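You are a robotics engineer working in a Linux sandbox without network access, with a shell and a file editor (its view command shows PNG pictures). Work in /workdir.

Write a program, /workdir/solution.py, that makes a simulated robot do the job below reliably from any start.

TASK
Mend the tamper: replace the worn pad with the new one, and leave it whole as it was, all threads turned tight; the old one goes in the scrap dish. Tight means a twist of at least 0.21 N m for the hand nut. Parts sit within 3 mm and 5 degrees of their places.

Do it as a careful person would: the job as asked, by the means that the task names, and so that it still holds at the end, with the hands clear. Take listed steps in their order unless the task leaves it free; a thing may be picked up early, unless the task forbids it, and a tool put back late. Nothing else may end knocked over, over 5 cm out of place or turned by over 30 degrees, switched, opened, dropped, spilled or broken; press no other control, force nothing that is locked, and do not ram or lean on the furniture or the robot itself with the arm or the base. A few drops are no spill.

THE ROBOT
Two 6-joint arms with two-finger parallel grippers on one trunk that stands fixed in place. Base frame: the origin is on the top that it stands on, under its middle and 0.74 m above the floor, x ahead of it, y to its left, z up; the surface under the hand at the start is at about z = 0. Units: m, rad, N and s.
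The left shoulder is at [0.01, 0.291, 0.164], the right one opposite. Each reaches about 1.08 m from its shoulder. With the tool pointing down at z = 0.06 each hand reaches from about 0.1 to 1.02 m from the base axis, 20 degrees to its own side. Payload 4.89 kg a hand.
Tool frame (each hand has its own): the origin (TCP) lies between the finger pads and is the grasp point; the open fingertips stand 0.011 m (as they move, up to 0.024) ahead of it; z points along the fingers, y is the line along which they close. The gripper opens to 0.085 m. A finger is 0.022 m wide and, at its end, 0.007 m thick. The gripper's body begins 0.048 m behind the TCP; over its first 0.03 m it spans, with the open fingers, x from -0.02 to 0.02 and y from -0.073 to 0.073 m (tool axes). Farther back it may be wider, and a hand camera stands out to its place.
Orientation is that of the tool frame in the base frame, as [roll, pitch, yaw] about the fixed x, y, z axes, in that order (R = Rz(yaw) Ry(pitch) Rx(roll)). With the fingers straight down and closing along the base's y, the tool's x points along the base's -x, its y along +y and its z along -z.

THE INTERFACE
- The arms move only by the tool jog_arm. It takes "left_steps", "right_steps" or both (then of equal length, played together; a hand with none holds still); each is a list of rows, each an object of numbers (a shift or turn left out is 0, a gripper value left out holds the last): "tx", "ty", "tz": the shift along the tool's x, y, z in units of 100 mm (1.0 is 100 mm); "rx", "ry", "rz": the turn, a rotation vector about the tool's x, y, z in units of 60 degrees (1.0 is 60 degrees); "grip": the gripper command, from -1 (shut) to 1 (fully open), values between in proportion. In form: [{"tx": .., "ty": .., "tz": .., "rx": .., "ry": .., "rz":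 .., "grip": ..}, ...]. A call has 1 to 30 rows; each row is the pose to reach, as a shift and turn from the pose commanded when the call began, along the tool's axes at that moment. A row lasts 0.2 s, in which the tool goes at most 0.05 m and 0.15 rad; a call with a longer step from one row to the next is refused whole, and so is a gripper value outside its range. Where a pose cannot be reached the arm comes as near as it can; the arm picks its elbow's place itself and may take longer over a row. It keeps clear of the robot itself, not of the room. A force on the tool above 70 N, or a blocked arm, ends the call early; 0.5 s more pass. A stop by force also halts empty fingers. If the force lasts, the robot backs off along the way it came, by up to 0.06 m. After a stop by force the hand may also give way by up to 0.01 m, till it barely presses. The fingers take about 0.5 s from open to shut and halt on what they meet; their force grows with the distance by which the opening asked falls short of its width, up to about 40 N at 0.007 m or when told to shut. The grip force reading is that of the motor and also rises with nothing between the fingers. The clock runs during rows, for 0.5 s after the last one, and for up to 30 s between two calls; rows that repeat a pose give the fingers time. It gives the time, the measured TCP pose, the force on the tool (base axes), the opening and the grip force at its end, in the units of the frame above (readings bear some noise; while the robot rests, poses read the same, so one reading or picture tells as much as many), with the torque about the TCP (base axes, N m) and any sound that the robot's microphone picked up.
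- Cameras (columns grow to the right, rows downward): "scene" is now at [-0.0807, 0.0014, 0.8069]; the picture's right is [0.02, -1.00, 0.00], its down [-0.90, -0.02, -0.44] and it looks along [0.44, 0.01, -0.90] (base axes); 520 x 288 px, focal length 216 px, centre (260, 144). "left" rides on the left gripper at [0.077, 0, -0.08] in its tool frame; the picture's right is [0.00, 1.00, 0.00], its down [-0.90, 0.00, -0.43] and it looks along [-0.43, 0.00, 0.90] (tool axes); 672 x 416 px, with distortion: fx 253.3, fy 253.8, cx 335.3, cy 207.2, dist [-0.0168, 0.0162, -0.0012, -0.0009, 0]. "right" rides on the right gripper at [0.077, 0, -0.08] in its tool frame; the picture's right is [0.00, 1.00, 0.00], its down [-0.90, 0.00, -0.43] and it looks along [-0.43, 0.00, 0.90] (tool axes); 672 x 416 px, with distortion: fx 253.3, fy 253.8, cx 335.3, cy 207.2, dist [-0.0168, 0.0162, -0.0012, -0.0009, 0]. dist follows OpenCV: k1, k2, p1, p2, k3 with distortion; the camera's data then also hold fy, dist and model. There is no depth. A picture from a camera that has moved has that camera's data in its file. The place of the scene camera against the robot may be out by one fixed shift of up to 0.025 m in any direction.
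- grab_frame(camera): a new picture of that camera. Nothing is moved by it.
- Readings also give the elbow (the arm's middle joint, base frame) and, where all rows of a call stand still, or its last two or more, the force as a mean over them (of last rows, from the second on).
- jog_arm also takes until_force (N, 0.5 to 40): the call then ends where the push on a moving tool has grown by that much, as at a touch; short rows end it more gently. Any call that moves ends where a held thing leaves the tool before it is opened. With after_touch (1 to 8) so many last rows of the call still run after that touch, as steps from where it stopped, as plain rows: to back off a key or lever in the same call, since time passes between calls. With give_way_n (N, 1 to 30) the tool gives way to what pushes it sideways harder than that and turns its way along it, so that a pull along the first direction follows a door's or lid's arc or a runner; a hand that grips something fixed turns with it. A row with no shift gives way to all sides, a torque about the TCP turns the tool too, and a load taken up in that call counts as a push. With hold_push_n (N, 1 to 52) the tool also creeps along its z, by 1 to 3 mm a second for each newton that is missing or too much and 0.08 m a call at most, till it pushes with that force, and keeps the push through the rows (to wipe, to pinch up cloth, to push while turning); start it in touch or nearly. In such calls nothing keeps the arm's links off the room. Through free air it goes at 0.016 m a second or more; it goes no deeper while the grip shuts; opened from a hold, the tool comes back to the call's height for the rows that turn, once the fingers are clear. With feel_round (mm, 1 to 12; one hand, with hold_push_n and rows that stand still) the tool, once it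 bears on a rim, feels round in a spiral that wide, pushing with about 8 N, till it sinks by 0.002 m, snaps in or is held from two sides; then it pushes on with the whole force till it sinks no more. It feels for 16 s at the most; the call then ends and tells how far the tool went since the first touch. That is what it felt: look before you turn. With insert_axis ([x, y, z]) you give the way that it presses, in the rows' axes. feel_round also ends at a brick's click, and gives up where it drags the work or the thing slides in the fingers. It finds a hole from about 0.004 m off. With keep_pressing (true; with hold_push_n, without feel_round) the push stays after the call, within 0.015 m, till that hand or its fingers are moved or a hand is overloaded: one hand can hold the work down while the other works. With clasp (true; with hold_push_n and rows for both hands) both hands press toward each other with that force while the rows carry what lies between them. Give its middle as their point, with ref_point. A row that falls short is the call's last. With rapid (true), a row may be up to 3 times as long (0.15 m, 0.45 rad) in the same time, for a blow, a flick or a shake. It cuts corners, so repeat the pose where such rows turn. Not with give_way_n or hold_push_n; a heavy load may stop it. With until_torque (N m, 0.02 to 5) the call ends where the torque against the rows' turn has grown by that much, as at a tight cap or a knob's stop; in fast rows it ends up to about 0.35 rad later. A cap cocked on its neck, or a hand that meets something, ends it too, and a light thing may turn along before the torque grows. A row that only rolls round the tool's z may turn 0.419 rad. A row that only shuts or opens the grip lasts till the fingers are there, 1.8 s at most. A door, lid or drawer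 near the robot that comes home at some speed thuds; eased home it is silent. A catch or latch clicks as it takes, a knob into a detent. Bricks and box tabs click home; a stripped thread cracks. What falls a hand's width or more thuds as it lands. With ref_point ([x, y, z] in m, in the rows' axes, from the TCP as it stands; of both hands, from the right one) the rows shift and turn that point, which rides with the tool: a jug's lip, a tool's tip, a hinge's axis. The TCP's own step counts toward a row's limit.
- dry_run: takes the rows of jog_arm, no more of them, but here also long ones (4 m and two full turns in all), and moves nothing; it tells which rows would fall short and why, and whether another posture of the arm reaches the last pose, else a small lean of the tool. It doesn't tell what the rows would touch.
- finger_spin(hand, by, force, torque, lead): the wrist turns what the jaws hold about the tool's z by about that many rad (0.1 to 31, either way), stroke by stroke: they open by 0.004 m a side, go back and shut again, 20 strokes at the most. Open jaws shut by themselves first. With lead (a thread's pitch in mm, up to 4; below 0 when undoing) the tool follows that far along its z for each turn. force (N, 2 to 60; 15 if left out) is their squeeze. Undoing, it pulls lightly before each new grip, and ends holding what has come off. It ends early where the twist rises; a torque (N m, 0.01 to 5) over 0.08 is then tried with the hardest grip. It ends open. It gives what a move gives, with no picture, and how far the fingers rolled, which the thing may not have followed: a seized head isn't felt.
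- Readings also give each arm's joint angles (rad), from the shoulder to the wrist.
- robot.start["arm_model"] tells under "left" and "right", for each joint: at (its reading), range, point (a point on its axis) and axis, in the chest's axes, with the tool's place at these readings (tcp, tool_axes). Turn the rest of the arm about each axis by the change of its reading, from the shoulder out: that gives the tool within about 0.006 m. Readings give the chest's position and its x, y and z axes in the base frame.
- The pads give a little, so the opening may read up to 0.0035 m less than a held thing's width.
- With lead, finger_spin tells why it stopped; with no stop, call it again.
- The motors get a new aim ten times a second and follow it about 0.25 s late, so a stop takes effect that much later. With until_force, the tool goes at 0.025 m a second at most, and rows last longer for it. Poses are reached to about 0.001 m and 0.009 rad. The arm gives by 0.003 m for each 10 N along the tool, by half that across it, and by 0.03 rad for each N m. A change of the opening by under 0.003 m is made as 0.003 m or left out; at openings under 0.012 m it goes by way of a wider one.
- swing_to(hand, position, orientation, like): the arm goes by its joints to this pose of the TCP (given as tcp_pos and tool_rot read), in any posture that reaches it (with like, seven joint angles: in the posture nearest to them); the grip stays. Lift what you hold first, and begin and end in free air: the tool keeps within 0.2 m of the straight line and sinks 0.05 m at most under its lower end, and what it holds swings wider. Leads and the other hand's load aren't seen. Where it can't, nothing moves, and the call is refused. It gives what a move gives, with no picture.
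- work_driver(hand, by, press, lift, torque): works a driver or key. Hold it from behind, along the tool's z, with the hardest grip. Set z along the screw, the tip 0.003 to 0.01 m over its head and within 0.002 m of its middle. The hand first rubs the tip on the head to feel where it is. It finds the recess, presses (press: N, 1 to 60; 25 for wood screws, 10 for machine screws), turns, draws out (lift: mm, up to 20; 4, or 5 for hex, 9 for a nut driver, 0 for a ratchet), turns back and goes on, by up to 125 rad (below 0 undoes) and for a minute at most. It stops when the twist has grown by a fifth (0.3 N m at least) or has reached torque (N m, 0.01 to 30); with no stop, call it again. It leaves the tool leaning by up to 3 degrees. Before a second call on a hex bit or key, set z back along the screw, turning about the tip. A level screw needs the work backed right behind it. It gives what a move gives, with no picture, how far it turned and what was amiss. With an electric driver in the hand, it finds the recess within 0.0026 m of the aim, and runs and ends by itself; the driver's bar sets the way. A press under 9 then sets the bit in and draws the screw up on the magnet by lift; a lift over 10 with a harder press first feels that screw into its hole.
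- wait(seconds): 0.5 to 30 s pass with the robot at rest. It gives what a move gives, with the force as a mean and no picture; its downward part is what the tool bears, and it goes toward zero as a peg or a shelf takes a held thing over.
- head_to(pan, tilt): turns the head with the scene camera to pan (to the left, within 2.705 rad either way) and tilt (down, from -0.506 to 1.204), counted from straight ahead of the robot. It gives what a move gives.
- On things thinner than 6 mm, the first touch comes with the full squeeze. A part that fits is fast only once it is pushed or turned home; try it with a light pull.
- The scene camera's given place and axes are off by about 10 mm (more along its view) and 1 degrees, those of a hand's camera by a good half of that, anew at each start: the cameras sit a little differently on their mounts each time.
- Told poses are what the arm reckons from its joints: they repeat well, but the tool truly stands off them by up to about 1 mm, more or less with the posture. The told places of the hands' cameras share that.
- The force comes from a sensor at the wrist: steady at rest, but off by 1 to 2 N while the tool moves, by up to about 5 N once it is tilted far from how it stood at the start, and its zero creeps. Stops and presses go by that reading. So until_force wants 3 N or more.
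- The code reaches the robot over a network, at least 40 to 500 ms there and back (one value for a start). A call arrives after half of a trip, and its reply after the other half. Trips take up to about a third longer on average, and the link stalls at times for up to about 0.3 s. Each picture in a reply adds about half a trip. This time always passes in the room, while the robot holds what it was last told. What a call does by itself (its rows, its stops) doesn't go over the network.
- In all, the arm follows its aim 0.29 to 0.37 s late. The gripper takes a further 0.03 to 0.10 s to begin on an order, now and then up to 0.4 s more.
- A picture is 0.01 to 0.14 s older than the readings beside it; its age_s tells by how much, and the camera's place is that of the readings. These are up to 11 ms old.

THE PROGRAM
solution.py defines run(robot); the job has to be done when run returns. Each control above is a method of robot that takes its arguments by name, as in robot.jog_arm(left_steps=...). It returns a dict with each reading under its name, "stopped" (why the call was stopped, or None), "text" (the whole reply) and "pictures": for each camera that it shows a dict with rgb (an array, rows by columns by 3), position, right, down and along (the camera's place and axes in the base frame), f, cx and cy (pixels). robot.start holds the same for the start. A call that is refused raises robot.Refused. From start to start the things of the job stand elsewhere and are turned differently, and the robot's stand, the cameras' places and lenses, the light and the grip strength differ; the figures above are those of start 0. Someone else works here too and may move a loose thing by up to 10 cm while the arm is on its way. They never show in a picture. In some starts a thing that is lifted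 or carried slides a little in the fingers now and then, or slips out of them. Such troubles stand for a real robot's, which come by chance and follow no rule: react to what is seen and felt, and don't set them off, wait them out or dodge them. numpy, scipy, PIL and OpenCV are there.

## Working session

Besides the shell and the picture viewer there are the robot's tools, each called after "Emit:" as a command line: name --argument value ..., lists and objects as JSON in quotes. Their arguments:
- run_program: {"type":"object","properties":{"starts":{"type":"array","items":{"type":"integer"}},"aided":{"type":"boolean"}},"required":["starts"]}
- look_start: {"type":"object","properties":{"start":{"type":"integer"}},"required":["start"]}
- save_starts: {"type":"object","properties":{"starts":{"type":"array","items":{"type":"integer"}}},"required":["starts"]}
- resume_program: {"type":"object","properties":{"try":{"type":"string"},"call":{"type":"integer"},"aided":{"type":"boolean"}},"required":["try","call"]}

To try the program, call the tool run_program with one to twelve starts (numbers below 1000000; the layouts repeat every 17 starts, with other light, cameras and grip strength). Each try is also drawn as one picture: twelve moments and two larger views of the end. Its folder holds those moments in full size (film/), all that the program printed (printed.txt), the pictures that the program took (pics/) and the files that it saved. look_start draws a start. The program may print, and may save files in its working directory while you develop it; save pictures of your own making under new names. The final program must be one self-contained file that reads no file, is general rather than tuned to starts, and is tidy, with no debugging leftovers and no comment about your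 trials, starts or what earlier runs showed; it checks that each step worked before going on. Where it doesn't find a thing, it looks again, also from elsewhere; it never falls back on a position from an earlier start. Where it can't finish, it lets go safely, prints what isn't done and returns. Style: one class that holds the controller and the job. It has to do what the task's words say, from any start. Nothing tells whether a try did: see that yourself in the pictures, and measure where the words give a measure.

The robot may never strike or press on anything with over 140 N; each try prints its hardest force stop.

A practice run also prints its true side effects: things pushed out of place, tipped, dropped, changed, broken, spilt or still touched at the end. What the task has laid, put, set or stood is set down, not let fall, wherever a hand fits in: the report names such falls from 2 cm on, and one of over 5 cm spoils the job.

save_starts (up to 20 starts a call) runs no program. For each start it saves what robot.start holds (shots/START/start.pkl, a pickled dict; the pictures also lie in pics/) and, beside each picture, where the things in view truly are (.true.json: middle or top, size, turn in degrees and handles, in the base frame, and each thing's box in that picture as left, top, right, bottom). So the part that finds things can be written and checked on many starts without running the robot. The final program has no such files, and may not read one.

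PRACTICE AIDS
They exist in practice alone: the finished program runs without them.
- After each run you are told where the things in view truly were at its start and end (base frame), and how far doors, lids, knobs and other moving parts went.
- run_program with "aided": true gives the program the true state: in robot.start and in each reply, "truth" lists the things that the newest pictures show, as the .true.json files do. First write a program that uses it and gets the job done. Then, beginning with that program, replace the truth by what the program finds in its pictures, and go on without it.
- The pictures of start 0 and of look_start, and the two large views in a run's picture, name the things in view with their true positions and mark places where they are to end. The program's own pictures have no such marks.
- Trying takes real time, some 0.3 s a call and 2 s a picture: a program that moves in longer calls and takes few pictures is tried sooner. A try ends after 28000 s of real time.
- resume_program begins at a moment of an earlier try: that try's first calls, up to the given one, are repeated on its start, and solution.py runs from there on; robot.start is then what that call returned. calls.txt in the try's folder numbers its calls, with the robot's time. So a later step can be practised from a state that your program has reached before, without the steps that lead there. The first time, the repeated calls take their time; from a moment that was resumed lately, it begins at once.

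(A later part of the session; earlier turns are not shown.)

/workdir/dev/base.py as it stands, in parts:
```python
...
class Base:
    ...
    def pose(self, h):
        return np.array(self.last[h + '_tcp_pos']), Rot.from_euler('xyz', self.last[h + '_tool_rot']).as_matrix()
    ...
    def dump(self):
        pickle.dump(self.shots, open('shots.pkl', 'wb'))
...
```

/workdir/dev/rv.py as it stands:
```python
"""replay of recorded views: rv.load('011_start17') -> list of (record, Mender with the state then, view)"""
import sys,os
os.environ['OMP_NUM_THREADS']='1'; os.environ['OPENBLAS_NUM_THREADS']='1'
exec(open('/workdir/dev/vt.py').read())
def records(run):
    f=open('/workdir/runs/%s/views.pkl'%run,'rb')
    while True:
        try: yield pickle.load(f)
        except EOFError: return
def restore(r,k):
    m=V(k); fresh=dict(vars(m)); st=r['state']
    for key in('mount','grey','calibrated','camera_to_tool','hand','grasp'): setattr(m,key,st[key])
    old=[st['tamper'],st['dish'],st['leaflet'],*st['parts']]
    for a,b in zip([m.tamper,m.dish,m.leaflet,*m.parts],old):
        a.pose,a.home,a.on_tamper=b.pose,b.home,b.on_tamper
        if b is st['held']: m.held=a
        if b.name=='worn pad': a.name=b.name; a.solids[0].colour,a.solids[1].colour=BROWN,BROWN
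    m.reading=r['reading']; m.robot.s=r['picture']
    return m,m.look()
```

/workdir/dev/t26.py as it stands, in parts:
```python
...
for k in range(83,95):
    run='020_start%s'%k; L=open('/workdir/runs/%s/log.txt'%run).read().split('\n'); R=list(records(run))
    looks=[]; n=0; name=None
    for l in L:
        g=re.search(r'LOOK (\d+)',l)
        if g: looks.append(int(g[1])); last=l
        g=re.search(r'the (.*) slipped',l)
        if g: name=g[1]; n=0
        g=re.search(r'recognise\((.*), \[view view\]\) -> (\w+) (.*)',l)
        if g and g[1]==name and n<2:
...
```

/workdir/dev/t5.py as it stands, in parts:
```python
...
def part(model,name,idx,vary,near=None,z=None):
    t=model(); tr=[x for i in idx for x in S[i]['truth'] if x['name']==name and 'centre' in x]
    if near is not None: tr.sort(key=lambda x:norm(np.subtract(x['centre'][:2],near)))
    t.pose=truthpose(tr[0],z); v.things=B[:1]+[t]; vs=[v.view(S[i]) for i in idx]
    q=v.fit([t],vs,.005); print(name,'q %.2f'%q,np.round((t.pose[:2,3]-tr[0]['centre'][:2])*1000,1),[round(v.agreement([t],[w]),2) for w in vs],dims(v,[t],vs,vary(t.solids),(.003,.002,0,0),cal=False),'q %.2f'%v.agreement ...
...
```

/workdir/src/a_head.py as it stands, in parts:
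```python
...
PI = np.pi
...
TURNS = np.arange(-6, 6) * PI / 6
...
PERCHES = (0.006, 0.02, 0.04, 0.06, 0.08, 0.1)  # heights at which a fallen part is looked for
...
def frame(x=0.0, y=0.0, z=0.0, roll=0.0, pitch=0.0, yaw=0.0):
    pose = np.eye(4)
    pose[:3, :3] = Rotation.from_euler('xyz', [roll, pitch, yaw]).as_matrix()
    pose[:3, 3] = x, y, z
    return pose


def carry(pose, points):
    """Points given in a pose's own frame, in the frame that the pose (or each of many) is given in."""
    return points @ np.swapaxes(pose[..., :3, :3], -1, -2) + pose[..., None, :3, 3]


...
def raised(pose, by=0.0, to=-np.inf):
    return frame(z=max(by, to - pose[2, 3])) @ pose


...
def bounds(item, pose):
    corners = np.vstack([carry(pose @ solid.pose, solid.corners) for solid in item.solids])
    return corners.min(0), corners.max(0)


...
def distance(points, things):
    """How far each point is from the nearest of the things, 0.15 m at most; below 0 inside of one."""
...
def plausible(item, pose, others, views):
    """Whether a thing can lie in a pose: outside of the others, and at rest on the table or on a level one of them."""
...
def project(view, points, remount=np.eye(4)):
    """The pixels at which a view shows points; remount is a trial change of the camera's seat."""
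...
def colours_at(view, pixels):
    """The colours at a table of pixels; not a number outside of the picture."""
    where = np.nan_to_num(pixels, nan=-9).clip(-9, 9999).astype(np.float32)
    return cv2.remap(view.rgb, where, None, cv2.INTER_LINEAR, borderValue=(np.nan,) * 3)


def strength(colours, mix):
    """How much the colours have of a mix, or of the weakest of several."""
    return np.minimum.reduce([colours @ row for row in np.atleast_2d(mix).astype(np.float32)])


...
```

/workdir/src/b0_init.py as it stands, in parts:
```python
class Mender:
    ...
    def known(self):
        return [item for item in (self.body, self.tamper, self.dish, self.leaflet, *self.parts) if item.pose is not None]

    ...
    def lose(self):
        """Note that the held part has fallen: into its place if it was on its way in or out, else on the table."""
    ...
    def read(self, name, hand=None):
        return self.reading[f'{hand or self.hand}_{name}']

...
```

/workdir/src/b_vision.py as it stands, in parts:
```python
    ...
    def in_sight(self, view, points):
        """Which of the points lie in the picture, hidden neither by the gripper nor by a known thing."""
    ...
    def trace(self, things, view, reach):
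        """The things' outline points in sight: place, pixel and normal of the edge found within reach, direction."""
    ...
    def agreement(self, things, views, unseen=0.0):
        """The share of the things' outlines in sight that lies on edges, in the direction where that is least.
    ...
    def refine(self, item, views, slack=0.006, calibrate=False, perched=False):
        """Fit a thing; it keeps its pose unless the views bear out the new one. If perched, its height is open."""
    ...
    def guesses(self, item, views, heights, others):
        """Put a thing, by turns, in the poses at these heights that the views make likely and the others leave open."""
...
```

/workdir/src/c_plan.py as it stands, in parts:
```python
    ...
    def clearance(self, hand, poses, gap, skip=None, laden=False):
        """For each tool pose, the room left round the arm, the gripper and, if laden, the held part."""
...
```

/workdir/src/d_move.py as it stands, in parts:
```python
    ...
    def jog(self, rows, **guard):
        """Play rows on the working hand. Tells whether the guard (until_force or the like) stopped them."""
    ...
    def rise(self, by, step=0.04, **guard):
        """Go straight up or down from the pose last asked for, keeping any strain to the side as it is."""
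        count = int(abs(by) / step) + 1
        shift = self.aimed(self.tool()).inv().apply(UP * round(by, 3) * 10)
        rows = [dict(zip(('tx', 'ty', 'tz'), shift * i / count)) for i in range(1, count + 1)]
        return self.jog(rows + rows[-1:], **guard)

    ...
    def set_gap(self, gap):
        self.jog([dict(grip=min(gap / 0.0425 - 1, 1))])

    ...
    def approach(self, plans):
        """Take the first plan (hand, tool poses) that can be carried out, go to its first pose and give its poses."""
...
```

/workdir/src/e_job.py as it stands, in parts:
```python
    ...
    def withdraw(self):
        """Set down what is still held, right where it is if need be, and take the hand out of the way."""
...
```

View /workdir/v/m.png

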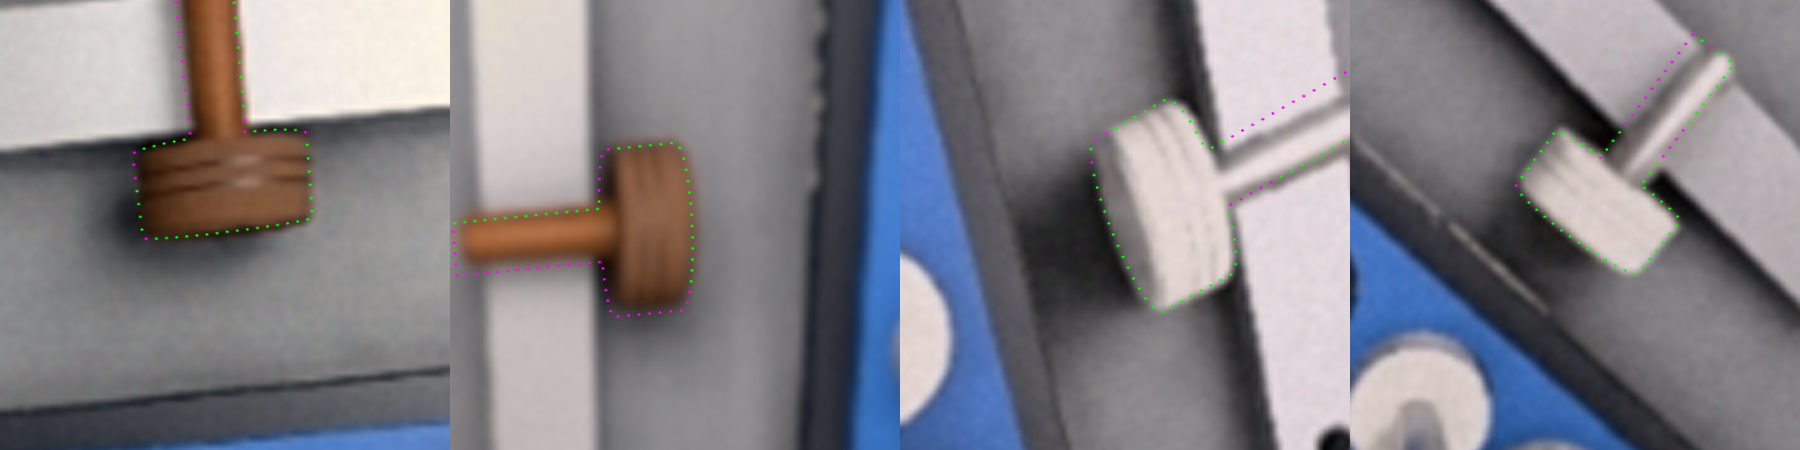

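```bash
cd /workdir; python3 - <<'E'
exec(open('/workdir/dev/rv.py').read())
import glob
for d in sorted(glob.glob('runs/016_*')+glob.glob('runs/020_*')):
    run=d.split('/')[1]
    try: R=list(records(run))
    except Exception as e: print(run,e); continue
    print(run,len(R),sum(bool(r['truth']) for r in R),[t['name'] for t in R[-1]['truth'] or []][:14])
E
```

```text
016_start53 77 77 ['setting plate', 'pad', 'pad', 'pad', 'pad', 'guide bar', 'top bar', 'spacer', 'spacer', 'hand nut', 'hand nut', 'worn pad', 'scrap dish', 'tamper leaflet']
016_start57 95 95 ['setting plate', 'pad', 'pad', 'pad', 'pad', 'guide bar', 'top bar', 'spacer', 'spacer', 'hand nut', 'hand nut', 'worn pad', 'scrap dish', 'tamper leaflet']
016_start59 98 98 ['setting plate', 'pad', 'pad', 'pad', 'guide bar', 'top bar', 'spacer', 'spacer', 'hand nut', 'hand nut', 'worn pad', 'scrap dish', 'tamper leaflet', 'scrap dish']
016_start60 177 177 ['setting plate', 'pad', 'pad', 'pad', 'pad', 'guide bar', 'top bar', 'spacer', 'spacer', 'hand nut', 'hand nut', 'worn pad', 'scrap dish', 'tamper leaflet']
016_start61 71 71 ['setting plate', 'pad', 'pad', 'pad', 'pad', 'guide bar', 'top bar', 'spacer', 'hand nut', 'hand nut', 'worn pad', 'scrap dish', 'tamper leaflet', 'scrap dish']
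016_start62 133 133 ['setting plate', 'pad', 'pad', 'pad', 'pad', 'guide bar', 'top bar', 'spacer', 'spacer', 'hand nut', 'hand nut', 'worn pad', 'scrap dish', 'tamper leaflet']
016_start63 64 64 ['setting plate', 'pad', 'pad', 'pad', 'pad', 'guide bar', 'top bar', 'spacer', 'spacer', 'hand nut', 'hand nut', 'worn pad', 'scrap dish', 'scrap dish']
016_start65 82 82 ['setting plate', 'pad', 'pad', 'pad', 'pad', 'guide bar', 'top bar', 'spacer', 'spacer', 'hand nut', 'hand nut', 'worn pad', 'scrap dish', 'scrap dish']
016_start66 113 31 []
016_start68 86 86 ['setting plate', 'pad', 'pad', 'pad', 'pad', 'guide bar', 'top bar', 'spacer', 'hand nut', 'hand nut', 'worn pad', 'scrap dish', 'scrap dish', 'tamper leaflet']
016_start69 83 83 ['setting plate', 'pad', 'pad', 'pad', 'pad', 'guide bar', 'top bar', 'spacer', 'spacer', 'hand nut', 'hand nut', 'worn pad', 'scrap dish', 'scrap dish']
016_start70 64 64 ['setting plate', 'pad', 'pad', 'pad', 'pad', 'guide bar', 'top bar', 'spacer', 'hand nut', 'hand nut', 'worn pad', 'scrap dish', 'tamper leaflet']
020_start83 45 45 ['setting plate', 'pad', 'pad', 'pad', 'pad', 'guide bar', 'top bar', 'spacer', 'hand nut', 'hand nut', 'worn pad', 'scrap dish', 'scrap dish', 'tamper leaflet']
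020_start84 136 136 ['setting plate', 'pad', 'pad', 'pad', 'pad', 'guide bar', 'top bar', 'spacer', 'spacer', 'hand nut', 'hand nut', 'worn pad', 'scrap dish', 'scrap dish']
020_start85 106 54 []
020_start86 139 139 ['setting plate', 'pad', 'pad', 'pad', 'pad', 'guide bar', 'top bar', 'spacer', 'hand nut', 'hand nut', 'worn pad', 'scrap dish', 'tamper leaflet']
020_start87 94 94 ['setting plate', 'pad', 'pad', 'pad', 'pad', 'guide bar', 'top bar', 'spacer', 'spacer', 'hand nut', 'hand nut', 'worn pad', 'scrap dish', 'tamper leaflet']
020_start88 102 97 ['setting plate', 'pad', 'pad', 'pad', 'pad', 'guide bar', 'top bar', 'spacer', 'spacer', 'hand nut', 'hand nut', 'worn pad', 'scrap dish', 'tamper leaflet']
020_start89 112 112 ['setting plate', 'pad', 'pad', 'pad', 'pad', 'guide bar', 'top bar', 'spacer', 'spacer', 'hand nut', 'hand nut', 'worn pad', 'scrap dish', 'tamper leaflet']
020_start90 195 37 []
020_start91 98 98 ['setting plate', 'pad', 'pad', 'pad', 'pad', 'guide bar', 'top bar', 'spacer', 'spacer', 'hand nut', 'hand nut', 'worn pad', 'scrap dish']
020_start92 65 65 ['setting plate', 'pad', 'pad', 'pad', 'pad', 'guide bar', 'top bar', 'spacer', 'spacer', 'hand nut', 'hand nut', 'worn pad', 'scrap dish', 'tamper leaflet']
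020_start93 141 141 ['setting plate', 'pad', 'pad', 'pad', 'pad', 'guide bar', 'top bar', 'spacer', 'spacer', 'hand nut', 'hand nut', 'worn pad', 'scrap dish', 'scrap dish']
020_start94 85 85 ['setting plate', 'pad', 'pad', 'pad', 'pad', 'guide bar', 'top bar', 'spacer', 'spacer', 'hand nut', 'hand nut', 'worn pad', 'scrap dish', 'scrap dish']
```

```bash
cd /workdir; cat > dev/bench.py <<'E'
"""dump all recognition candidates with features: bench.py PART(0/1)"""
exec(open('/workdir/dev/rv.py').read())
import re,glob
cv2.setNumThreads(1)
def mid(p): return carry(p.pose,np.mean(bounds(p,np.eye(4)),0)[None])[0]
def feats(m,p,views,others):
    f={}
    T=[m.trace([p],v,0) for v in views]; T2=[m.trace([p],v,0.003) for v in views]
    for name,tol,TT in (('q11',1.1,T),('q17',1.7,T),('q22',2.2,T2)):
        a,b=2*np.eye(2),np.zeros((2,2))
        for v,t in zip(views,TT):
            on=norm(project(v,t[:,:3])-t[:,3:5],axis=1)<tol; a+=t[:,7:9].T@t[:,7:9]; b+=t[on,7:9].T@t[on,7:9]
        f[name]=eigvalsh(b,a)[0]
    f['each']=[m.agreement([p],[v]) for v in views]; f['n']=[len(t) for t in T]
    pts=np.vstack([carry(p.pose@s.pose,np.vstack([k*s.corners for k in (.35,.7)]) if s.round else s.half*np.array([(x,y,0) for x in np.linspace(-.9,.9,24) for y in (-.6,.6)])) for s in p.solids if s.filled])
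    f['cover']=[]; f['level']=[]
    keep=p.pose; p.pose=None
    for v in views:
        seen=m.in_sight(v,pts); st=strength(colours_at(v,project(v,pts)[None])[0]-1,p.solids[0].colour)[seen]
        f['cover'].append((st>.1).mean() if seen.sum()>10 else np.nan); f['level'].append(np.median(st) if seen.sum()>10 else np.nan)
    p.pose=keep
    f['inside']=float((distance(pts,others)<0).mean())
    return f
out=open('/workdir/dev/bench_%s.pkl'%sys.argv[1],'wb')
for d in sorted(glob.glob('/workdir/runs/020_*')+glob.glob('/workdir/runs/016_*'),reverse=True)[int(sys.argv[1])::2]:
    run=d.split('/')[-1]; k=int(run.split('start')[1]); L=open(d+'/log.txt').read().split('\n'); R=list(records(run))
    looks=[]; n=0; name=None
    for l in L:
        g=re.search(r'LOOK (\d+)',l)
        if g: looks.append(int(g[1]))
        g=re.search(r'the (.*) slipped',l)
        if g: name=g[1]; n=0
        g=re.search(r'recognise\((.*), \[view view\]\) -> (\w+) (.*)',l)
        if g and g[1]==name and n<2:
            n+=1; a,b=looks[-2:]
            _,v1=restore(R[a],k); m,v2=restore(R[b],k); views=[v1,v2]
            P=[p for p in m.parts if p.name==name and p.on_tamper is None]
            T=[t for i in (b,a,b+1) if i<len(R) for t in R[i]['truth'] or [] if 'centre' in t and t['name']==name.replace('new ','')]
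            if not P: continue
            p=min(P,key=lambda p:norm((p.pose-v1.tool)[:2,3]) if not T else -min(norm(mid(p)[:2]-t['centre'][:2]) for t in T)*0+norm((p.pose-(v1.tool+v2.tool)/2)[:2,3]))
            T=[t for t in T if all(norm(mid(o)-t['centre'])>.012 for o in m.parts if o is not p and o.pose is not None and o.name.split()[-1]==name.split()[-1])]
            others=[o for o in m.known() if o is not p]; p.good_fit=0; t0=time.time(); C=[]
            for h in m.guesses(p,views,(0.,*PERCHES),others):
                q=m.refine(p,views,.012,False,h>0)
                if q<.3: continue
                C.append(dict(h=h,pose=p.pose,mid=mid(p),ok=plausible(p,p.pose,others,views),foot=bounds(p,p.pose)[0][2],**feats(m,p,views,others)))
            pickle.dump(dict(run=run,pair=(a,b),name=name,truth=T[:1],C=C,n=n),out); out.flush()
            print(run,a,b,name,len(C),'%.0fs'%(time.time()-t0),flush=True)
E
(python3 dev/bench.py 0 > /tmp/b0.txt 2>&1 &) ; (python3 dev/bench.py 1 > /tmp/b1.txt 2>&1 &); sleep 240; cat /tmp/b0.txt /tmp/b1.txt
```

```text
020_start94 33 34 top bar 8 13s
020_start94 35 36 top bar 8 13s
020_start94 41 42 spacer 97 44s
020_start94 42 43 spacer 82 50s
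020_start94 63 64 worn pad 105 75s
020_start93 28 29 hand nut 51 77s
020_start93 30 31 hand nut 79 98s
020_start93 45 46 hand nut 76 59s
```

```bash
cd /workdir; cat > dev/butter2.py <<'E'
TRIES, PATIENCE = 8, 600


def butter(m):
    """Practice only: lets bars and pads fall in awkward places beside the tamper, to try the recovery."""
    rng = np.random.default_rng(int(abs(np.asarray(m.robot.start['pictures']['scene']['rgb'], int).sum())) % 100003)
    lift, bring, done = m.lift, m.bring, set()
    def lift_(part):
        fresh = m.held is None
        lift(part)
        if not fresh or part.name in done or part.name in ('hand nut', 'spacer'):
            return
        done.add(part.name)
        for _ in range(60):
            side = rng.choice([-1, 1])
            if part.round:
                kind = rng.choice(['on', 'edge', 'beside'])
                y = dict(on=rng.uniform(0.015, 0.035), edge=rng.uniform(0.045, 0.058), beside=rng.uniform(0.06, 0.1))[kind]
                where = m.tamper.pose @ frame(rng.uniform(0.01, 0.05), side * y, rng.uniform(0.07, 0.12), 0, 0, 0)
                tools = [where @ frame(yaw=t) @ frame(pitch=rng.uniform(0, 0.5)) @ inv(m.grasp) for t in TURNS]
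            else:
                kind = rng.choice(['near', 'lean', 'roll'], p=[0.4, 0.4, 0.2])
                if kind == 'roll':
                    spots = m.spots(part, part.pose)
                    tools = [raised(spots[rng.integers(min(len(spots), 60))][1], 0.035) @ frame(roll=side * 1.1) @ inv(m.grasp)]
                else:
                    y = rng.uniform(0.062, 0.07) if kind == 'near' else rng.uniform(0.047, 0.056)
                    tools = [m.tamper.pose @ frame(rng.normal(0, 0.015), side * y, z, 0, 0, t + yaw) @ inv(m.grasp)
                             for yaw in [rng.normal(0, 0.02)] for z in (0.025, 0.04, 0.06) for t in (0, PI)]
            tools = [t for t in tools if m.clearance(m.hand, [t], part.width + 0.006, laden=True)[0] > 0.004]
            if tools and m.approach((m.hand, [t]) for t in tools):
                m.say('DROP', part.name, kind)
                return m.jog([dict(grip=(part.width + 0.006) / 0.0425 - 1), {}, {}, {}, {}] ) if False else drop(part)
    def drop(part):
        m.held = None
        m.set_gap(part.width + 0.006)
        m.rise(0.07)
        m.set_gap(0)
        m.held = part
        raise m.lose()
    def bring_(part, target):
        if part is m.guide_bar and target is m.tamper:
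            raise KeyboardInterrupt
        return bring(part, target)
    def mend_():
        try:
            mend()
        except KeyboardInterrupt:
            print('all four recovered')
            m.withdraw()
    mend = m.mend
    m.lift, m.bring, m.mend = lift_, bring_, mend_
E
sed -i 's/return m.jog(\[dict(grip=(part.width + 0.006) \/ 0.0425 - 1), {}, {}, {}, {}\] ) if False else drop(part)/return drop(part)/' dev/butter2.py; sleep 500; cat /tmp/b0.txt /tmp/b1.txt | wc -l
```

```text
33
```

```bash
cd /workdir; cat /tmp/b0.txt | tail -5; cat /tmp/b1.txt | tail -5; pgrep -fa bench.py; wc -l src/*.py; cat dev/bench.py
```

```text
020_start88 34 35 top bar 6 10s
020_start88 57 58 new pad 111 51s
020_start88 66 67 guide bar 2 6s
020_start88 78 79 spacer 49 33s
020_start88 79 80 spacer 78 42s
020_start91 71 72 spacer 111 49s
020_start89 26 27 hand nut 30 68s
020_start89 27 28 hand nut 136 64s
020_start89 52 53 worn pad 78 45s
020_start89 54 55 worn pad 25 42s
  384 src/a_head.py
   89 src/b0_init.py
  203 src/b_vision.py
  177 src/c_plan.py
  106 src/d_move.py
  436 src/e_job.py
 1395 total
"""dump all recognition candidates with features: bench.py PART(0/1)"""
exec(open('/workdir/dev/rv.py').read())
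import re,glob
cv2.setNumThreads(1)
def mid(p): return carry(p.pose,np.mean(bounds(p,np.eye(4)),0)[None])[0]
def feats(m,p,views,others):
    f={}
    T=[m.trace([p],v,0) for v in views]; T2=[m.trace([p],v,0.003) for v in views]
    for name,tol,TT in (('q11',1.1,T),('q17',1.7,T),('q22',2.2,T2)):
        a,b=2*np.eye(2),np.zeros((2,2))
        for v,t in zip(views,TT):
            on=norm(project(v,t[:,:3])-t[:,3:5],axis=1)<tol; a+=t[:,7:9].T@t[:,7:9]; b+=t[on,7:9].T@t[on,7:9]
        f[name]=eigvalsh(b,a)[0]
    f['each']=[m.agreement([p],[v]) for v in views]; f['n']=[len(t) for t in T]
    pts=np.vstack([carry(p.pose@s.pose,np.vstack([k*s.corners for k in (.35,.7)]) if s.round else s.half*np.array([(x,y,0) for x in np.linspace(-.9,.9,24) for y in (-.6,.6)])) for s in p.solids if s.filled])
    f['cover']=[]; f['level']=[]
    keep=p.pose; p.pose=None
    for v in views:
        seen=m.in_sight(v,pts); st=strength(colours_at(v,project(v,pts)[None])[0]-1,p.solids[0].colour)[seen]
        f['cover'].append((st>.1).mean() if seen.sum()>10 else np.nan); f['level'].append(np.median(st) if seen.sum()>10 else np.nan)
    p.pose=keep
    f['inside']=float((distance(pts,others)<0).mean())
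    return f
out=open('/workdir/dev/bench_%s.pkl'%sys.argv[1],'wb')
for d in sorted(glob.glob('/workdir/runs/020_*')+glob.glob('/workdir/runs/016_*'),reverse=True)[int(sys.argv[1])::2]:
    run=d.split('/')[-1]; k=int(run.split('start')[1]); L=open(d+'/log.txt').read().split('\n'); R=list(records(run))
    looks=[]; n=0; name=None
    for l in L:
        g=re.search(r'LOOK (\d+)',l)
        if g: looks.append(int(g[1]))
        g=re.search(r'the (.*) slipped',l)
        if g: name=g[1]; n=0
        g=re.search(r'recognise\((.*), \[view view\]\) -> (\w+) (.*)',l)
        if g and g[1]==name and n<2:
            n+=1; a,b=looks[-2:]
            _,v1=restore(R[a],k); m,v2=restore(R[b],k); views=[v1,v2]
            P=[p for p in m.parts if p.name==name and p.on_tamper is None]
            T=[t for i in (b,a,b+1) if i<len(R) for t in R[i]['truth'] or [] if 'centre' in t and t['name']==name.replace('new ','')]
            if not P: continue
            p=min(P,key=lambda p:norm((p.pose-v1.tool)[:2,3]) if not T else -min(norm(mid(p)[:2]-t['centre'][:2]) for t in T)*0+norm((p.pose-(v1.tool+v2.tool)/2)[:2,3]))
            T=[t for t in T if all(norm(mid(o)-t['centre'])>.012 for o in m.parts if o is not p and o.pose is not None and o.name.split()[-1]==name.split()[-1])]
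            others=[o for o in m.known() if o is not p]; p.good_fit=0; t0=time.time(); C=[]
            for h in m.guesses(p,views,(0.,*PERCHES),others):
                q=m.refine(p,views,.012,False,h>0)
                if q<.3: continue
                C.append(dict(h=h,pose=p.pose,mid=mid(p),ok=plausible(p,p.pose,others,views),foot=bounds(p,p.pose)[0][2],**feats(m,p,views,others)))
            pickle.dump(dict(run=run,pair=(a,b),name=name,truth=T[:1],C=C,n=n),out); out.flush()
            print(run,a,b,name,len(C),'%.0fs'%(time.time()-t0),flush=True)
```

```bash
cd /workdir; cat src/a_head.py src/b0_init.py
```

```text
"""Mend the tamper: take it apart, swap the worn pad for the new one, and build it up again.

Every thing is modelled by a few boxes and cylinders. The models are fitted to the outlines in the
hand cameras' pictures, and the arm's ways are planned round them. Poses are 4 x 4 matrices in the
base frame; units are m, rad, N and N m.
"""
from functools import cache
from itertools import chain, compress, islice, pairwise, product
from types import SimpleNamespace as Record

import cv2
import numpy as np
from numpy.linalg import inv, norm
from scipy.linalg import eigvalsh
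from scipy.optimize import least_squares
from scipy.spatial.distance import cdist
from scipy.spatial.transform import Rotation

PI = np.pi
UP = np.array([0.0, 0.0, 1.0])
SIDE = {'left': 1, 'right': -1}
X, Y, Z, ROLL, PITCH, YAW = range(6)

# Mixes of red, green and blue in which a thing stands out from the grey table.
RED = np.array([0.5, -1.0, 0.5])
YELLOW = np.array([0.0, 1.0, -1.0])
BLUE = np.array([-0.6, 0.0, 0.6])
LIGHT = np.array([0.33, 0.33, 0.33])
PAPER = np.array([0.5, 0.5, -0.5])
BROWN = np.array([[0.0, 1.7, -1.7], [1.5, -1.95, 0.45]])  # yellower than red, and redder than yellow

# The table, seen from above, as cells.
CELL = 0.004
BACK = 0.72  # the wall is no nearer than this
PLAN = np.stack(np.meshgrid(np.arange(-0.1, 0.86, CELL), np.arange(-0.6, 0.72, CELL), indexing='ij'), -1)

STUDS = (-0.135, 0.135)
SEATS = (-0.084, -0.028, 0.028, 0.084)
STUD_TOP = 0.118
DISH_FLOOR = 0.004
THREAD_LENGTH = 0.008
LEAD = 0.00125 / (2 * PI)  # how far a nut goes for each radian
SNUG, TIGHT = 0.22, 0.4  # twists that end a stroke on a nut
FIRM = 0.3  # the twist that a nut must be found to bear; 0.21 would do

PINCH = 0.0127  # how far ahead of the TCP the fingers bear on a part
FINGERTIP = 0.024  # how far ahead of it they end when shut
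PLAY, LEAST_PLAY = 0.018, 0.006  # how much wider than a part the fingers open
SLIDE = 0.009  # a part that touches the table no more than this too early has slid in the fingers
ROLL_LIMIT = 2.95
LEANS = (0.0, 0.3, 0.55, 0.8, -0.4, 1.15)
TURNS = np.arange(-6, 6) * PI / 6
LOOK_HEIGHT = 0.24
STATIONS = ((0.42, 0.2), (0.42, -0.2), (0.32, 0.0), (0.52, 0.4), (0.52, -0.4), (0.54, 0.0))
PERCHES = (0.006, 0.02, 0.04, 0.06, 0.08, 0.1)  # heights at which a fallen part is looked for
TRIES, PATIENCE = 12, 1500  # how often and for how long a step is tried


def frame(x=0.0, y=0.0, z=0.0, roll=0.0, pitch=0.0, yaw=0.0):
    pose = np.eye(4)
    pose[:3, :3] = Rotation.from_euler('xyz', [roll, pitch, yaw]).as_matrix()
    pose[:3, 3] = x, y, z
    return pose


def carry(pose, points):
    """Points given in a pose's own frame, in the frame that the pose (or each of many) is given in."""
    return points @ np.swapaxes(pose[..., :3, :3], -1, -2) + pose[..., None, :3, 3]


def tool_pose(x, y, z, heading, lean=0.0):
    """Fingers down, the camera toward heading; a lean lifts the camera's side."""
    return frame(x, y, z, PI, -lean, heading)


def raised(pose, by=0.0, to=-np.inf):
    return frame(z=max(by, to - pose[2, 3])) @ pose


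def heading_of(pose):
    return np.arctan2(-pose[0, 1], pose[1, 1]) if abs(pose[2, 1]) < 0.7 else np.arctan2(pose[1, 0], pose[0, 0])


def box(length, width, bottom, top, colour=None, at=np.eye(4), filled=True):
    """A box. With a colour, its outline is looked for; if it is not filled, it is only an outline."""
    half = np.array([length, width, top - bottom]) / 2
    return Record(pose=at @ frame(z=(bottom + top) / 2), half=half, round=False, colour=colour, filled=filled,
                  corners=half * list(product((-1, 1), repeat=3)))


def drum(diameter, bottom, top, colour=None, at=np.eye(4), filled=True):
    solid = box(diameter, diameter, bottom, top, colour, at, filled)
    solid.round = True
    solid.corners = solid.half * [(np.cos(a), np.sin(a), end) for a in np.arange(48) * PI / 24 for end in (-1, 1)]
    return solid


def holes(diameter, height, colour, places=(0.0,)):
    return [drum(diameter, height, height, -colour, frame(x), filled=False) for x in places]


def thing(name, solids, tilts=(0.0,), round=False, width=None, pinch=None, rim=None, good_fit=0.43):
    """A model. It can rest at any of its tilts.

    A part is gripped across its width at the height pinch; a toppled disc also by its faces, at the point rim.
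    """
    return Record(name=name, solids=solids, tilts=tilts, round=round, width=width, pinch=pinch, rim=rim,
                  good_fit=good_fit, pose=None, home=None, on_tamper=None, misses=0)


def plate_model():
    solids = [box(0.319, 0.0897, 0, 0.015, -LIGHT), box(0.2356, 0.0642, 0.015, 0.022, BLUE)]
    for x in STUDS:
        solids += [drum(0.02, 0.015, 0.052, at=frame(x)), drum(0.009, 0.052, STUD_TOP, at=frame(x))]
    return thing('tamper', solids, good_fit=0.28)


def nut_model():
    solids = [drum(0.0297, 0.0067, 0.017, RED), drum(0.016, 0, 0.0067), *holes(0.0078, 0.017, RED)]
    return thing('hand nut', solids, (0.0, 0.77, PI / 2, PI), True, 0.03, 0.0133)


def spacer_model():
    solids = [drum(0.022, 0, 0.024, YELLOW), *holes(0.011, 0.024, LIGHT)]
    return thing('spacer', solids, (0.0, PI / 2), True, 0.022, 0.015)


def pad_model(name, colour):
    solids = [drum(0.0435, 0.0186, 0.0187, colour, filled=False), drum(0.044, 0, 0.0187), drum(0.014, 0.0187, 0.061)]
    return thing(name, solids, (0.0, PI / 2, 1.93), True, 0.014, 0.042, (-0.018, 0, 0.0093))


def top_bar_model():
    solids = [box(0.304, 0.03, 0.0139, 0.014, LIGHT, filled=False), box(0.304, 0.03, 0, 0.014),
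              *holes(0.0104, 0.014, LIGHT, STUDS)]
    return thing('top bar', solids, (0.0, PI / 2), False, 0.03, 0.0133)


def guide_bar_model():
    solids = [box(0.304, 0.03, 0, 0.012, YELLOW), *holes(0.0092, 0.012, YELLOW, STUDS),
              *holes(0.015, 0.012, YELLOW, SEATS)]
    return thing('guide bar', solids, (0.0, PI / 2), False, 0.03, 0.0128)


def dish_model():
    solids = [box(0.139, 0.1095, 0, 0.026, RED, filled=False), box(0.139, 0.1095, 0, DISH_FLOOR)]
    for side in (-1, 1):
        solids += [box(0.004, 0.1095, 0, 0.026, at=frame(x=side * 0.0675)),
                   box(0.139, 0.004, 0, 0.026, at=frame(y=side * 0.0528))]
    return thing('scrap dish', solids)


def leaflet_model():
    return thing('leaflet', [box(0.42, 0.002, 0, 0.305, PAPER, frame(y=-0.096, roll=-0.518)),
                             box(0.42, 0.002, 0, 0.268, at=frame(y=0.096, roll=0.152)),
                             box(0.42, 0.19, 0, 0.001)], good_fit=0.28)


def robot_model(shoulders):
    solids = [drum(0.11, 0, 0.12), box(0.2, 0.08, 0.05, 0.8, at=frame(-0.07))]
    for x, y, z in shoulders:
        solids += [drum(0.16, 0, 0.1, at=frame(x, y)), drum(0.13, 0.1, z + 0.08, at=frame(x, y))]
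    return thing('robot', solids)


def upright(item):
    return item.pose[2, 2] > 0.95


def on_end(item):
    """Whether a thing is round and has its axis plumb, so that its heading does not matter."""
    return item.round and abs(item.pose[2, 2]) > 0.95


def askew(part):
    """Whether a part lies any other way than in its place on the tamper or upright on the table."""
    return part.on_tamper is None and (part.pose[2, 3] > 0.001 or part.pose[2, 2] < 0.9999)


def stances(part):
    """The tilts at which a part may be set down: upright and, for one that has toppled, on its side."""
    return [0.0] if upright(part) or not part.round else [0.0, max(tilt for tilt in part.tilts if tilt < PI)]


def colour_of(item, solid):
    """The colour in which a solid's outline shows, if any. A toppled part shows as a whole."""
    if not upright(item):
        return item.solids[0].colour if solid.filled else None
    return solid.colour


def bounds(item, pose):
    corners = np.vstack([carry(pose @ solid.pose, solid.corners) for solid in item.solids])
    return corners.min(0), corners.max(0)


def resting(item, tilt, height=0.0):
    """The pose in which a thing, tilted so far, rests at this height above the origin."""
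    pose = frame(pitch=tilt) if item.round else frame(roll=tilt)
    low, high = bounds(item, pose)
    return frame(*-(low + high)[:2] / 2, height - low[Z]) @ pose


def middle_of(item, pose):
    return (pose @ item.solids[0].pose)[:3, 3]


def distance(points, things):
    """How far each point is from the nearest of the things, 0.15 m at most; below 0 inside of one."""
    flat = points.reshape(-1, 3)
    low, high = flat.min(0), flat.max(0)
    nearest = np.full(len(flat), 0.15)
    for item in things:
        for solid in item.solids:
            pose = item.pose @ solid.pose
            middle = pose[:3, 3]
            if not solid.filled or norm(middle - middle.clip(low, high)) > norm(solid.half) + 0.15:
                continue
            x, y, z = np.abs(pose[:3, :3].T @ (flat - middle).T)
            if solid.round:
                out = np.array([np.hypot(x, y) - solid.half[0], z - solid.half[2]])
            else:
                out = np.array([x, y, z]) - solid.half[:, None]
            nearest = np.minimum(nearest, norm(out.clip(0), axis=0) + out.max(0).clip(None, 0))
    return nearest.reshape(points.shape[:-1])


def hidden(points, eye, things):
    """Whether one of the things stands between each point and the eye."""
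    result = np.zeros(len(points), bool)
    for item in things:
        for solid in item.solids:
            if not solid.filled:
                continue
            half = solid.half - 0.0004
            back = inv(item.pose @ solid.pose)
            start = carry(back, points)
            way = carry(back, eye[None]) - start + 1e-12
            enter, leave = np.sort([(-half - start) / way, (half - start) / way], 0)
            if solid.round:
                square = (way[:, :2] ** 2).sum(1)
                nearest = -(way * start)[:, :2].sum(1) / square
                chord = np.sqrt((nearest ** 2 - ((start[:, :2] ** 2).sum(1) - half[0] ** 2) / square).clip(0))
                enter[:, 0], leave[:, 0] = nearest - chord, nearest + chord
            result |= enter.max(1).clip(0) < leave.min(1).clip(None, 1)
    return result


def gripper_balls(gap):
    """The gripper with its camera as balls (x, y, z, radius) in the tool frame."""
    tip = FINGERTIP - 0.013 * (gap / 0.085) ** 2.2
    balls = [(0, 0, z, 0.04) for z in (-0.095, -0.135, -0.175)]
    balls += [(0.078, 0, -0.1, 0.032), (0.05, 0, -0.125, 0.03), (-0.04, 0, -0.097, 0.023)]
    for side in (-1, 1):
        balls += [(x, side * (gap / 2 + 0.004), tip - z, 0.0055)
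                  for x in (-0.0065, 0, 0.0065) for z in np.arange(0.0045, 0.04, 0.007)]
        balls += [(0, side * (gap / 2 + 0.016), tip - 0.046, 0.017), (0, side * (gap / 3 + 0.026), tip - 0.068, 0.021),
                  (0, side * 0.036, -0.08, 0.024)]
    return np.array(balls)


def load_balls(part):
    """A part as balls (x, y, z, radius) in its own frame."""
    balls = []
    for solid in part.solids:
        radius = solid.half[1]
        ends = np.diag(solid.half - radius)[solid.half.argmax()]
        if solid.filled:
            for share in np.linspace(-1, 1, 1 + int(np.ceil(2 * norm(ends) / radius))):
                balls.append([*solid.pose[:3, 3] + share * ends, radius])
    return np.array(balls)


def plausible(item, pose, others, views):
    """Whether a thing can lie in a pose: outside of the others, and at rest on the table or on a level one of them."""
    if item.width and (pose[0, 3] > BACK - 0.04 or not any(coloured(item, pose, others, view) for view in views)):
        return False
    balls = load_balls(item)
    level = [other for other in others if other.name not in ('leaflet', 'robot')]
    nearest = (distance(carry(pose, balls[:, :3]), level) - balls[:, 3]).min()
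    foot = bounds(item, pose)[0][2]
    rests = foot < 0.005 and np.abs(np.arccos(pose[2, 2].clip(-1, 1)) - item.tilts).min() < 0.1
    return distance(middle_of(item, pose), others) > 0.004 and foot > -0.005 and (rests or nearest < 0.012)


def camera_of(view):
    return view.told @ view.mount


def project(view, points, remount=np.eye(4)):
    """The pixels at which a view shows points; remount is a trial change of the camera's seat."""
    local = carry(inv(camera_of(view) @ remount), points)
    depth = np.where(local[..., 2] > 0.005, local[..., 2], np.nan)
    x, y = local[..., 0] / depth, local[..., 1] / depth
    k1, k2, p1, p2, k3 = view.dist
    r2 = x * x + y * y
    radial = 1 + r2 * (k1 + r2 * (k2 + r2 * k3))
    bent = np.stack([x * radial + 2 * p1 * x * y + p2 * (r2 + 2 * x * x),
                     y * radial + 2 * p2 * x * y + p1 * (r2 + 2 * y * y)], -1)
    return bent * view.focal + view.centre


def colours_at(view, pixels):
    """The colours at a table of pixels; not a number outside of the picture."""
    where = np.nan_to_num(pixels, nan=-9).clip(-9, 9999).astype(np.float32)
    return cv2.remap(view.rgb, where, None, cv2.INTER_LINEAR, borderValue=(np.nan,) * 3)


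def strength(colours, mix):
    """How much the colours have of a mix, or of the weakest of several."""
    return np.minimum.reduce([colours @ row for row in np.atleast_2d(mix).astype(np.float32)])


def coloured(part, pose, others, view):
    """Whether a view shows a part's own colour where the part would be in this pose, with no other thing in front."""
    solid = next(solid for solid in part.solids if solid.filled)
    points = carry(pose @ solid.pose, 0.7 * solid.corners)
    shown = strength(colours_at(view, project(view, points)[None])[0] - 1, part.solids[0].colour) > 0.1
    return shown.mean() > 0.25 and (shown & ~hidden(points, camera_of(view)[:3, 3], others)).mean() > 0.25


def from_above(view, height):
    """The view as a plan of the table, true for all that lies at this height."""
    return colours_at(view, project(view, np.dstack([PLAN, np.full(PLAN.shape[:2], height)])))


def walk_round(corners, flat, count):
    """Evenly spread points on the outline that corners have when they are seen at the places flat.

    Also gives, for each point, one just ahead of it.
    """
    hull = cv2.convexHull(flat.astype(np.float32), returnPoints=False).ravel()
    hull = np.append(hull, hull[0])
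    run = np.append(0, norm(np.diff(np.arctan(flat[hull]), axis=0), axis=1).cumsum())
    count = count or int(np.clip(run[-1] / 0.008, 16, 160))
    stations = (np.arange(count) + 0.5) * run[-1] / count
    return [np.stack([np.interp(stations + lead, run, axis) for axis in corners[hull].T], -1)
            for lead in (0, run[-1] * 1e-4)]


def outward(points, ahead):
    step = ahead[:, :2] - points[:, :2]
    return step[:, ::-1] * (1, -1) / norm(step, axis=1, keepdims=True)


def find_edges(view, colour, pixels, normals, reach):
    """How far along each normal the colour falls off most steeply; not a number where it does not."""
    steps = np.arange(-reach - 1, reach + 1.01, 0.25)
    profile = strength(colours_at(view, pixels[:, None] + steps[:, None] * normals[:, None]), colour)
    fall = np.nan_to_num(profile[:, :-6] - profile[:, 6:])
    fall = (fall[:, :-2] + fall[:, 1:-1] + fall[:, 2:]) / 3
    best = fall.argmax(1)
    inner = best.clip(1, fall.shape[1] - 2)
    before, peak, after = (fall[np.arange(len(fall)), inner + shift] for shift in (-1, 0, 1))
    offset = steps[inner + 4] + 0.125 * (before - after) / np.minimum(before - 2 * peak + after, -1e-9)
    return np.where((best == inner) & (peak > 0.06), offset, np.nan)


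def likely_poses(things, view, turns):
    """Shifts and turns on the table that lay the things' outlines on colour steps in the view, best first."""
    plan_at = cache(lambda centimetres: from_above(view, centimetres / 100))
    score = np.zeros((len(turns), *PLAN.shape[:2]), np.float32)
    for item in things:
        for solid in item.solids:
            colour = colour_of(item, solid)
            if colour is None or solid.half[2] == 0:
                continue
            corners = carry(item.pose @ solid.pose, solid.corners)
            points, ahead = walk_round(corners, corners[:, :2], 12 if solid.round else 28)
            probes = points[:, None, :2] + outward(points, ahead)[:, None] * [[-0.005], [0.006]]
            for point, probe in zip(points, probes):
                low, high = corners[:, 2].min(), corners[:, 2].max()
                if high - low > 0.1:
                    low = high = point[2]
                inside, foot, top = (strength(plan_at(round(z * 100)), colour) for z in ((low + high) / 2, low, high))
                outside = np.fmin(foot, top)
                for sheet, turn in zip(score, turns):
                    near, far = np.rint(-probe @ frame(yaw=turn)[:2, :2].T / CELL).astype(int)
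                    sheet += np.fmax(np.roll(inside, near, (0, 1)) - np.roll(outside, far, (0, 1)), 0).clip(0, 0.2)
    best = cv2.GaussianBlur(score.max(0), (3, 3), 0.6)
    for _ in range(30):
        cell = np.unravel_index(best.argmax(), best.shape)
        best[norm(PLAN - PLAN[cell], axis=-1) < 0.03] = 0
        yield frame(*PLAN[cell], yaw=turns[score[:, cell[0], cell[1]].argmax()])


class Mender:
    """The controller and the job. A step that goes wrong raises RuntimeError and is tried again."""

    def __init__(self, robot):
        self.robot = robot
        self.reading = start = robot.start
        self.hand = 'left'  # the hand at work; the other one is parked
        self.held = None
        self.grasp = None  # the held part's pose in the tool frame
        self.view = None  # the newest one
        self.setback = None  # what went wrong last, till the hand has got clear of it
        self.failures = 0  # in the step at hand
        self.caution = {}  # the guard for long moves, once the hand has struck something in that step
        self.chance = np.random.default_rng(0)
        self.grey = {}
        self.mount = {hand: np.eye(4) for hand in SIDE}  # how each camera sits off its told place
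        self.calibrated = set()
        self.camera_to_tool = {hand: inv(self.camera_pose(start['pictures'][hand])) @ self.tool(hand) for hand in SIDE}
        self.shoulder = {hand: np.add(start['chest position'], start['arm_model'][hand]['point'][0]) for hand in SIDE}
        self.parking = {hand: tool_pose(0.5, 0.2 * side, 0.8, PI, -1.0) for hand, side in SIDE.items()}
        self.bare = None
        self.reserved = {}

        self.body = robot_model(self.shoulder.values())
        self.body.pose = np.eye(4)
        self.tamper, self.dish, self.leaflet = plate_model(), dish_model(), leaflet_model()
        self.new_pad = pad_model('new pad', LIGHT)
        self.pads = [self.mounted(pad_model('pad', LIGHT), x, 0.015) for x in SEATS]
        self.guide_bar = self.mounted(guide_bar_model(), 0, 0.052)
        self.spacers = [self.mounted(spacer_model(), x, 0.064) for x in STUDS]
        self.top_bar = self.mounted(top_bar_model(), 0, 0.088)
        self.nuts = [self.mounted(nut_model(), x, 0.102) for x in STUDS]
        self.parts = [self.new_pad, *self.pads, self.guide_bar, *self.spacers, self.top_bar, *self.nuts]

    # What is where

    @staticmethod
    def mounted(part, x, z):
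        part.home = part.on_tamper = frame(x, 0, z)
        return part

    def known(self):
        return [item for item in (self.body, self.tamper, self.dish, self.leaflet, *self.parts) if item.pose is not None]

    def put(self, item, pose):
        """Note where a thing is. The parts on the tamper go where the tamper goes."""
        item.pose = pose
        for part in self.parts:
            if part.on_tamper is not None:
                part.pose = None if self.tamper.pose is None else self.tamper.pose @ part.on_tamper

    def seat(self, part, on_tamper):
        part.on_tamper = on_tamper
        self.put(self.tamper, self.tamper.pose)

    def dropped_in(self, part):
        """Where on the tamper a part comes to rest that is let go above its place."""
        return raised(part.home, THREAD_LENGTH if part.name == 'hand nut' else 0)

    def lose(self):
        """Note that the held part has fallen: into its place if it was on its way in or out, else on the table."""
        part, self.held = self.held, None
        low = part.pose[2, 3] < STUD_TOP + 0.005
        part.pose = frame(*part.pose[:2, 3], yaw=heading_of(part.pose))
        if low and part.home is not None and norm((self.tamper.pose @ part.home - part.pose)[:2, 3]) < 0.005:
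            self.seat(part, self.dropped_in(part))
        return RuntimeError(f'the {part.name} slipped out of the fingers')

    @staticmethod
    def miss(part, how):
        """Note that the fingers did not get hold of a part, which may thus be anywhere."""
        part.on_tamper = None
        part.misses += 1
        return RuntimeError(how)

    def holding(self, part):
        return -0.0035 < self.read('finger_gap') - part.width < (0.004 if upright(part) else 0.007)

    def hands(self):
        """The hands that may take over."""
        return [self.hand] if self.held else list(SIDE)

    def read(self, name, hand=None):
        return self.reading[f'{hand or self.hand}_{name}']

    def tool(self, hand=None):
        return frame(*self.read('tcp_pos', hand), *self.read('tool_rot', hand))
```

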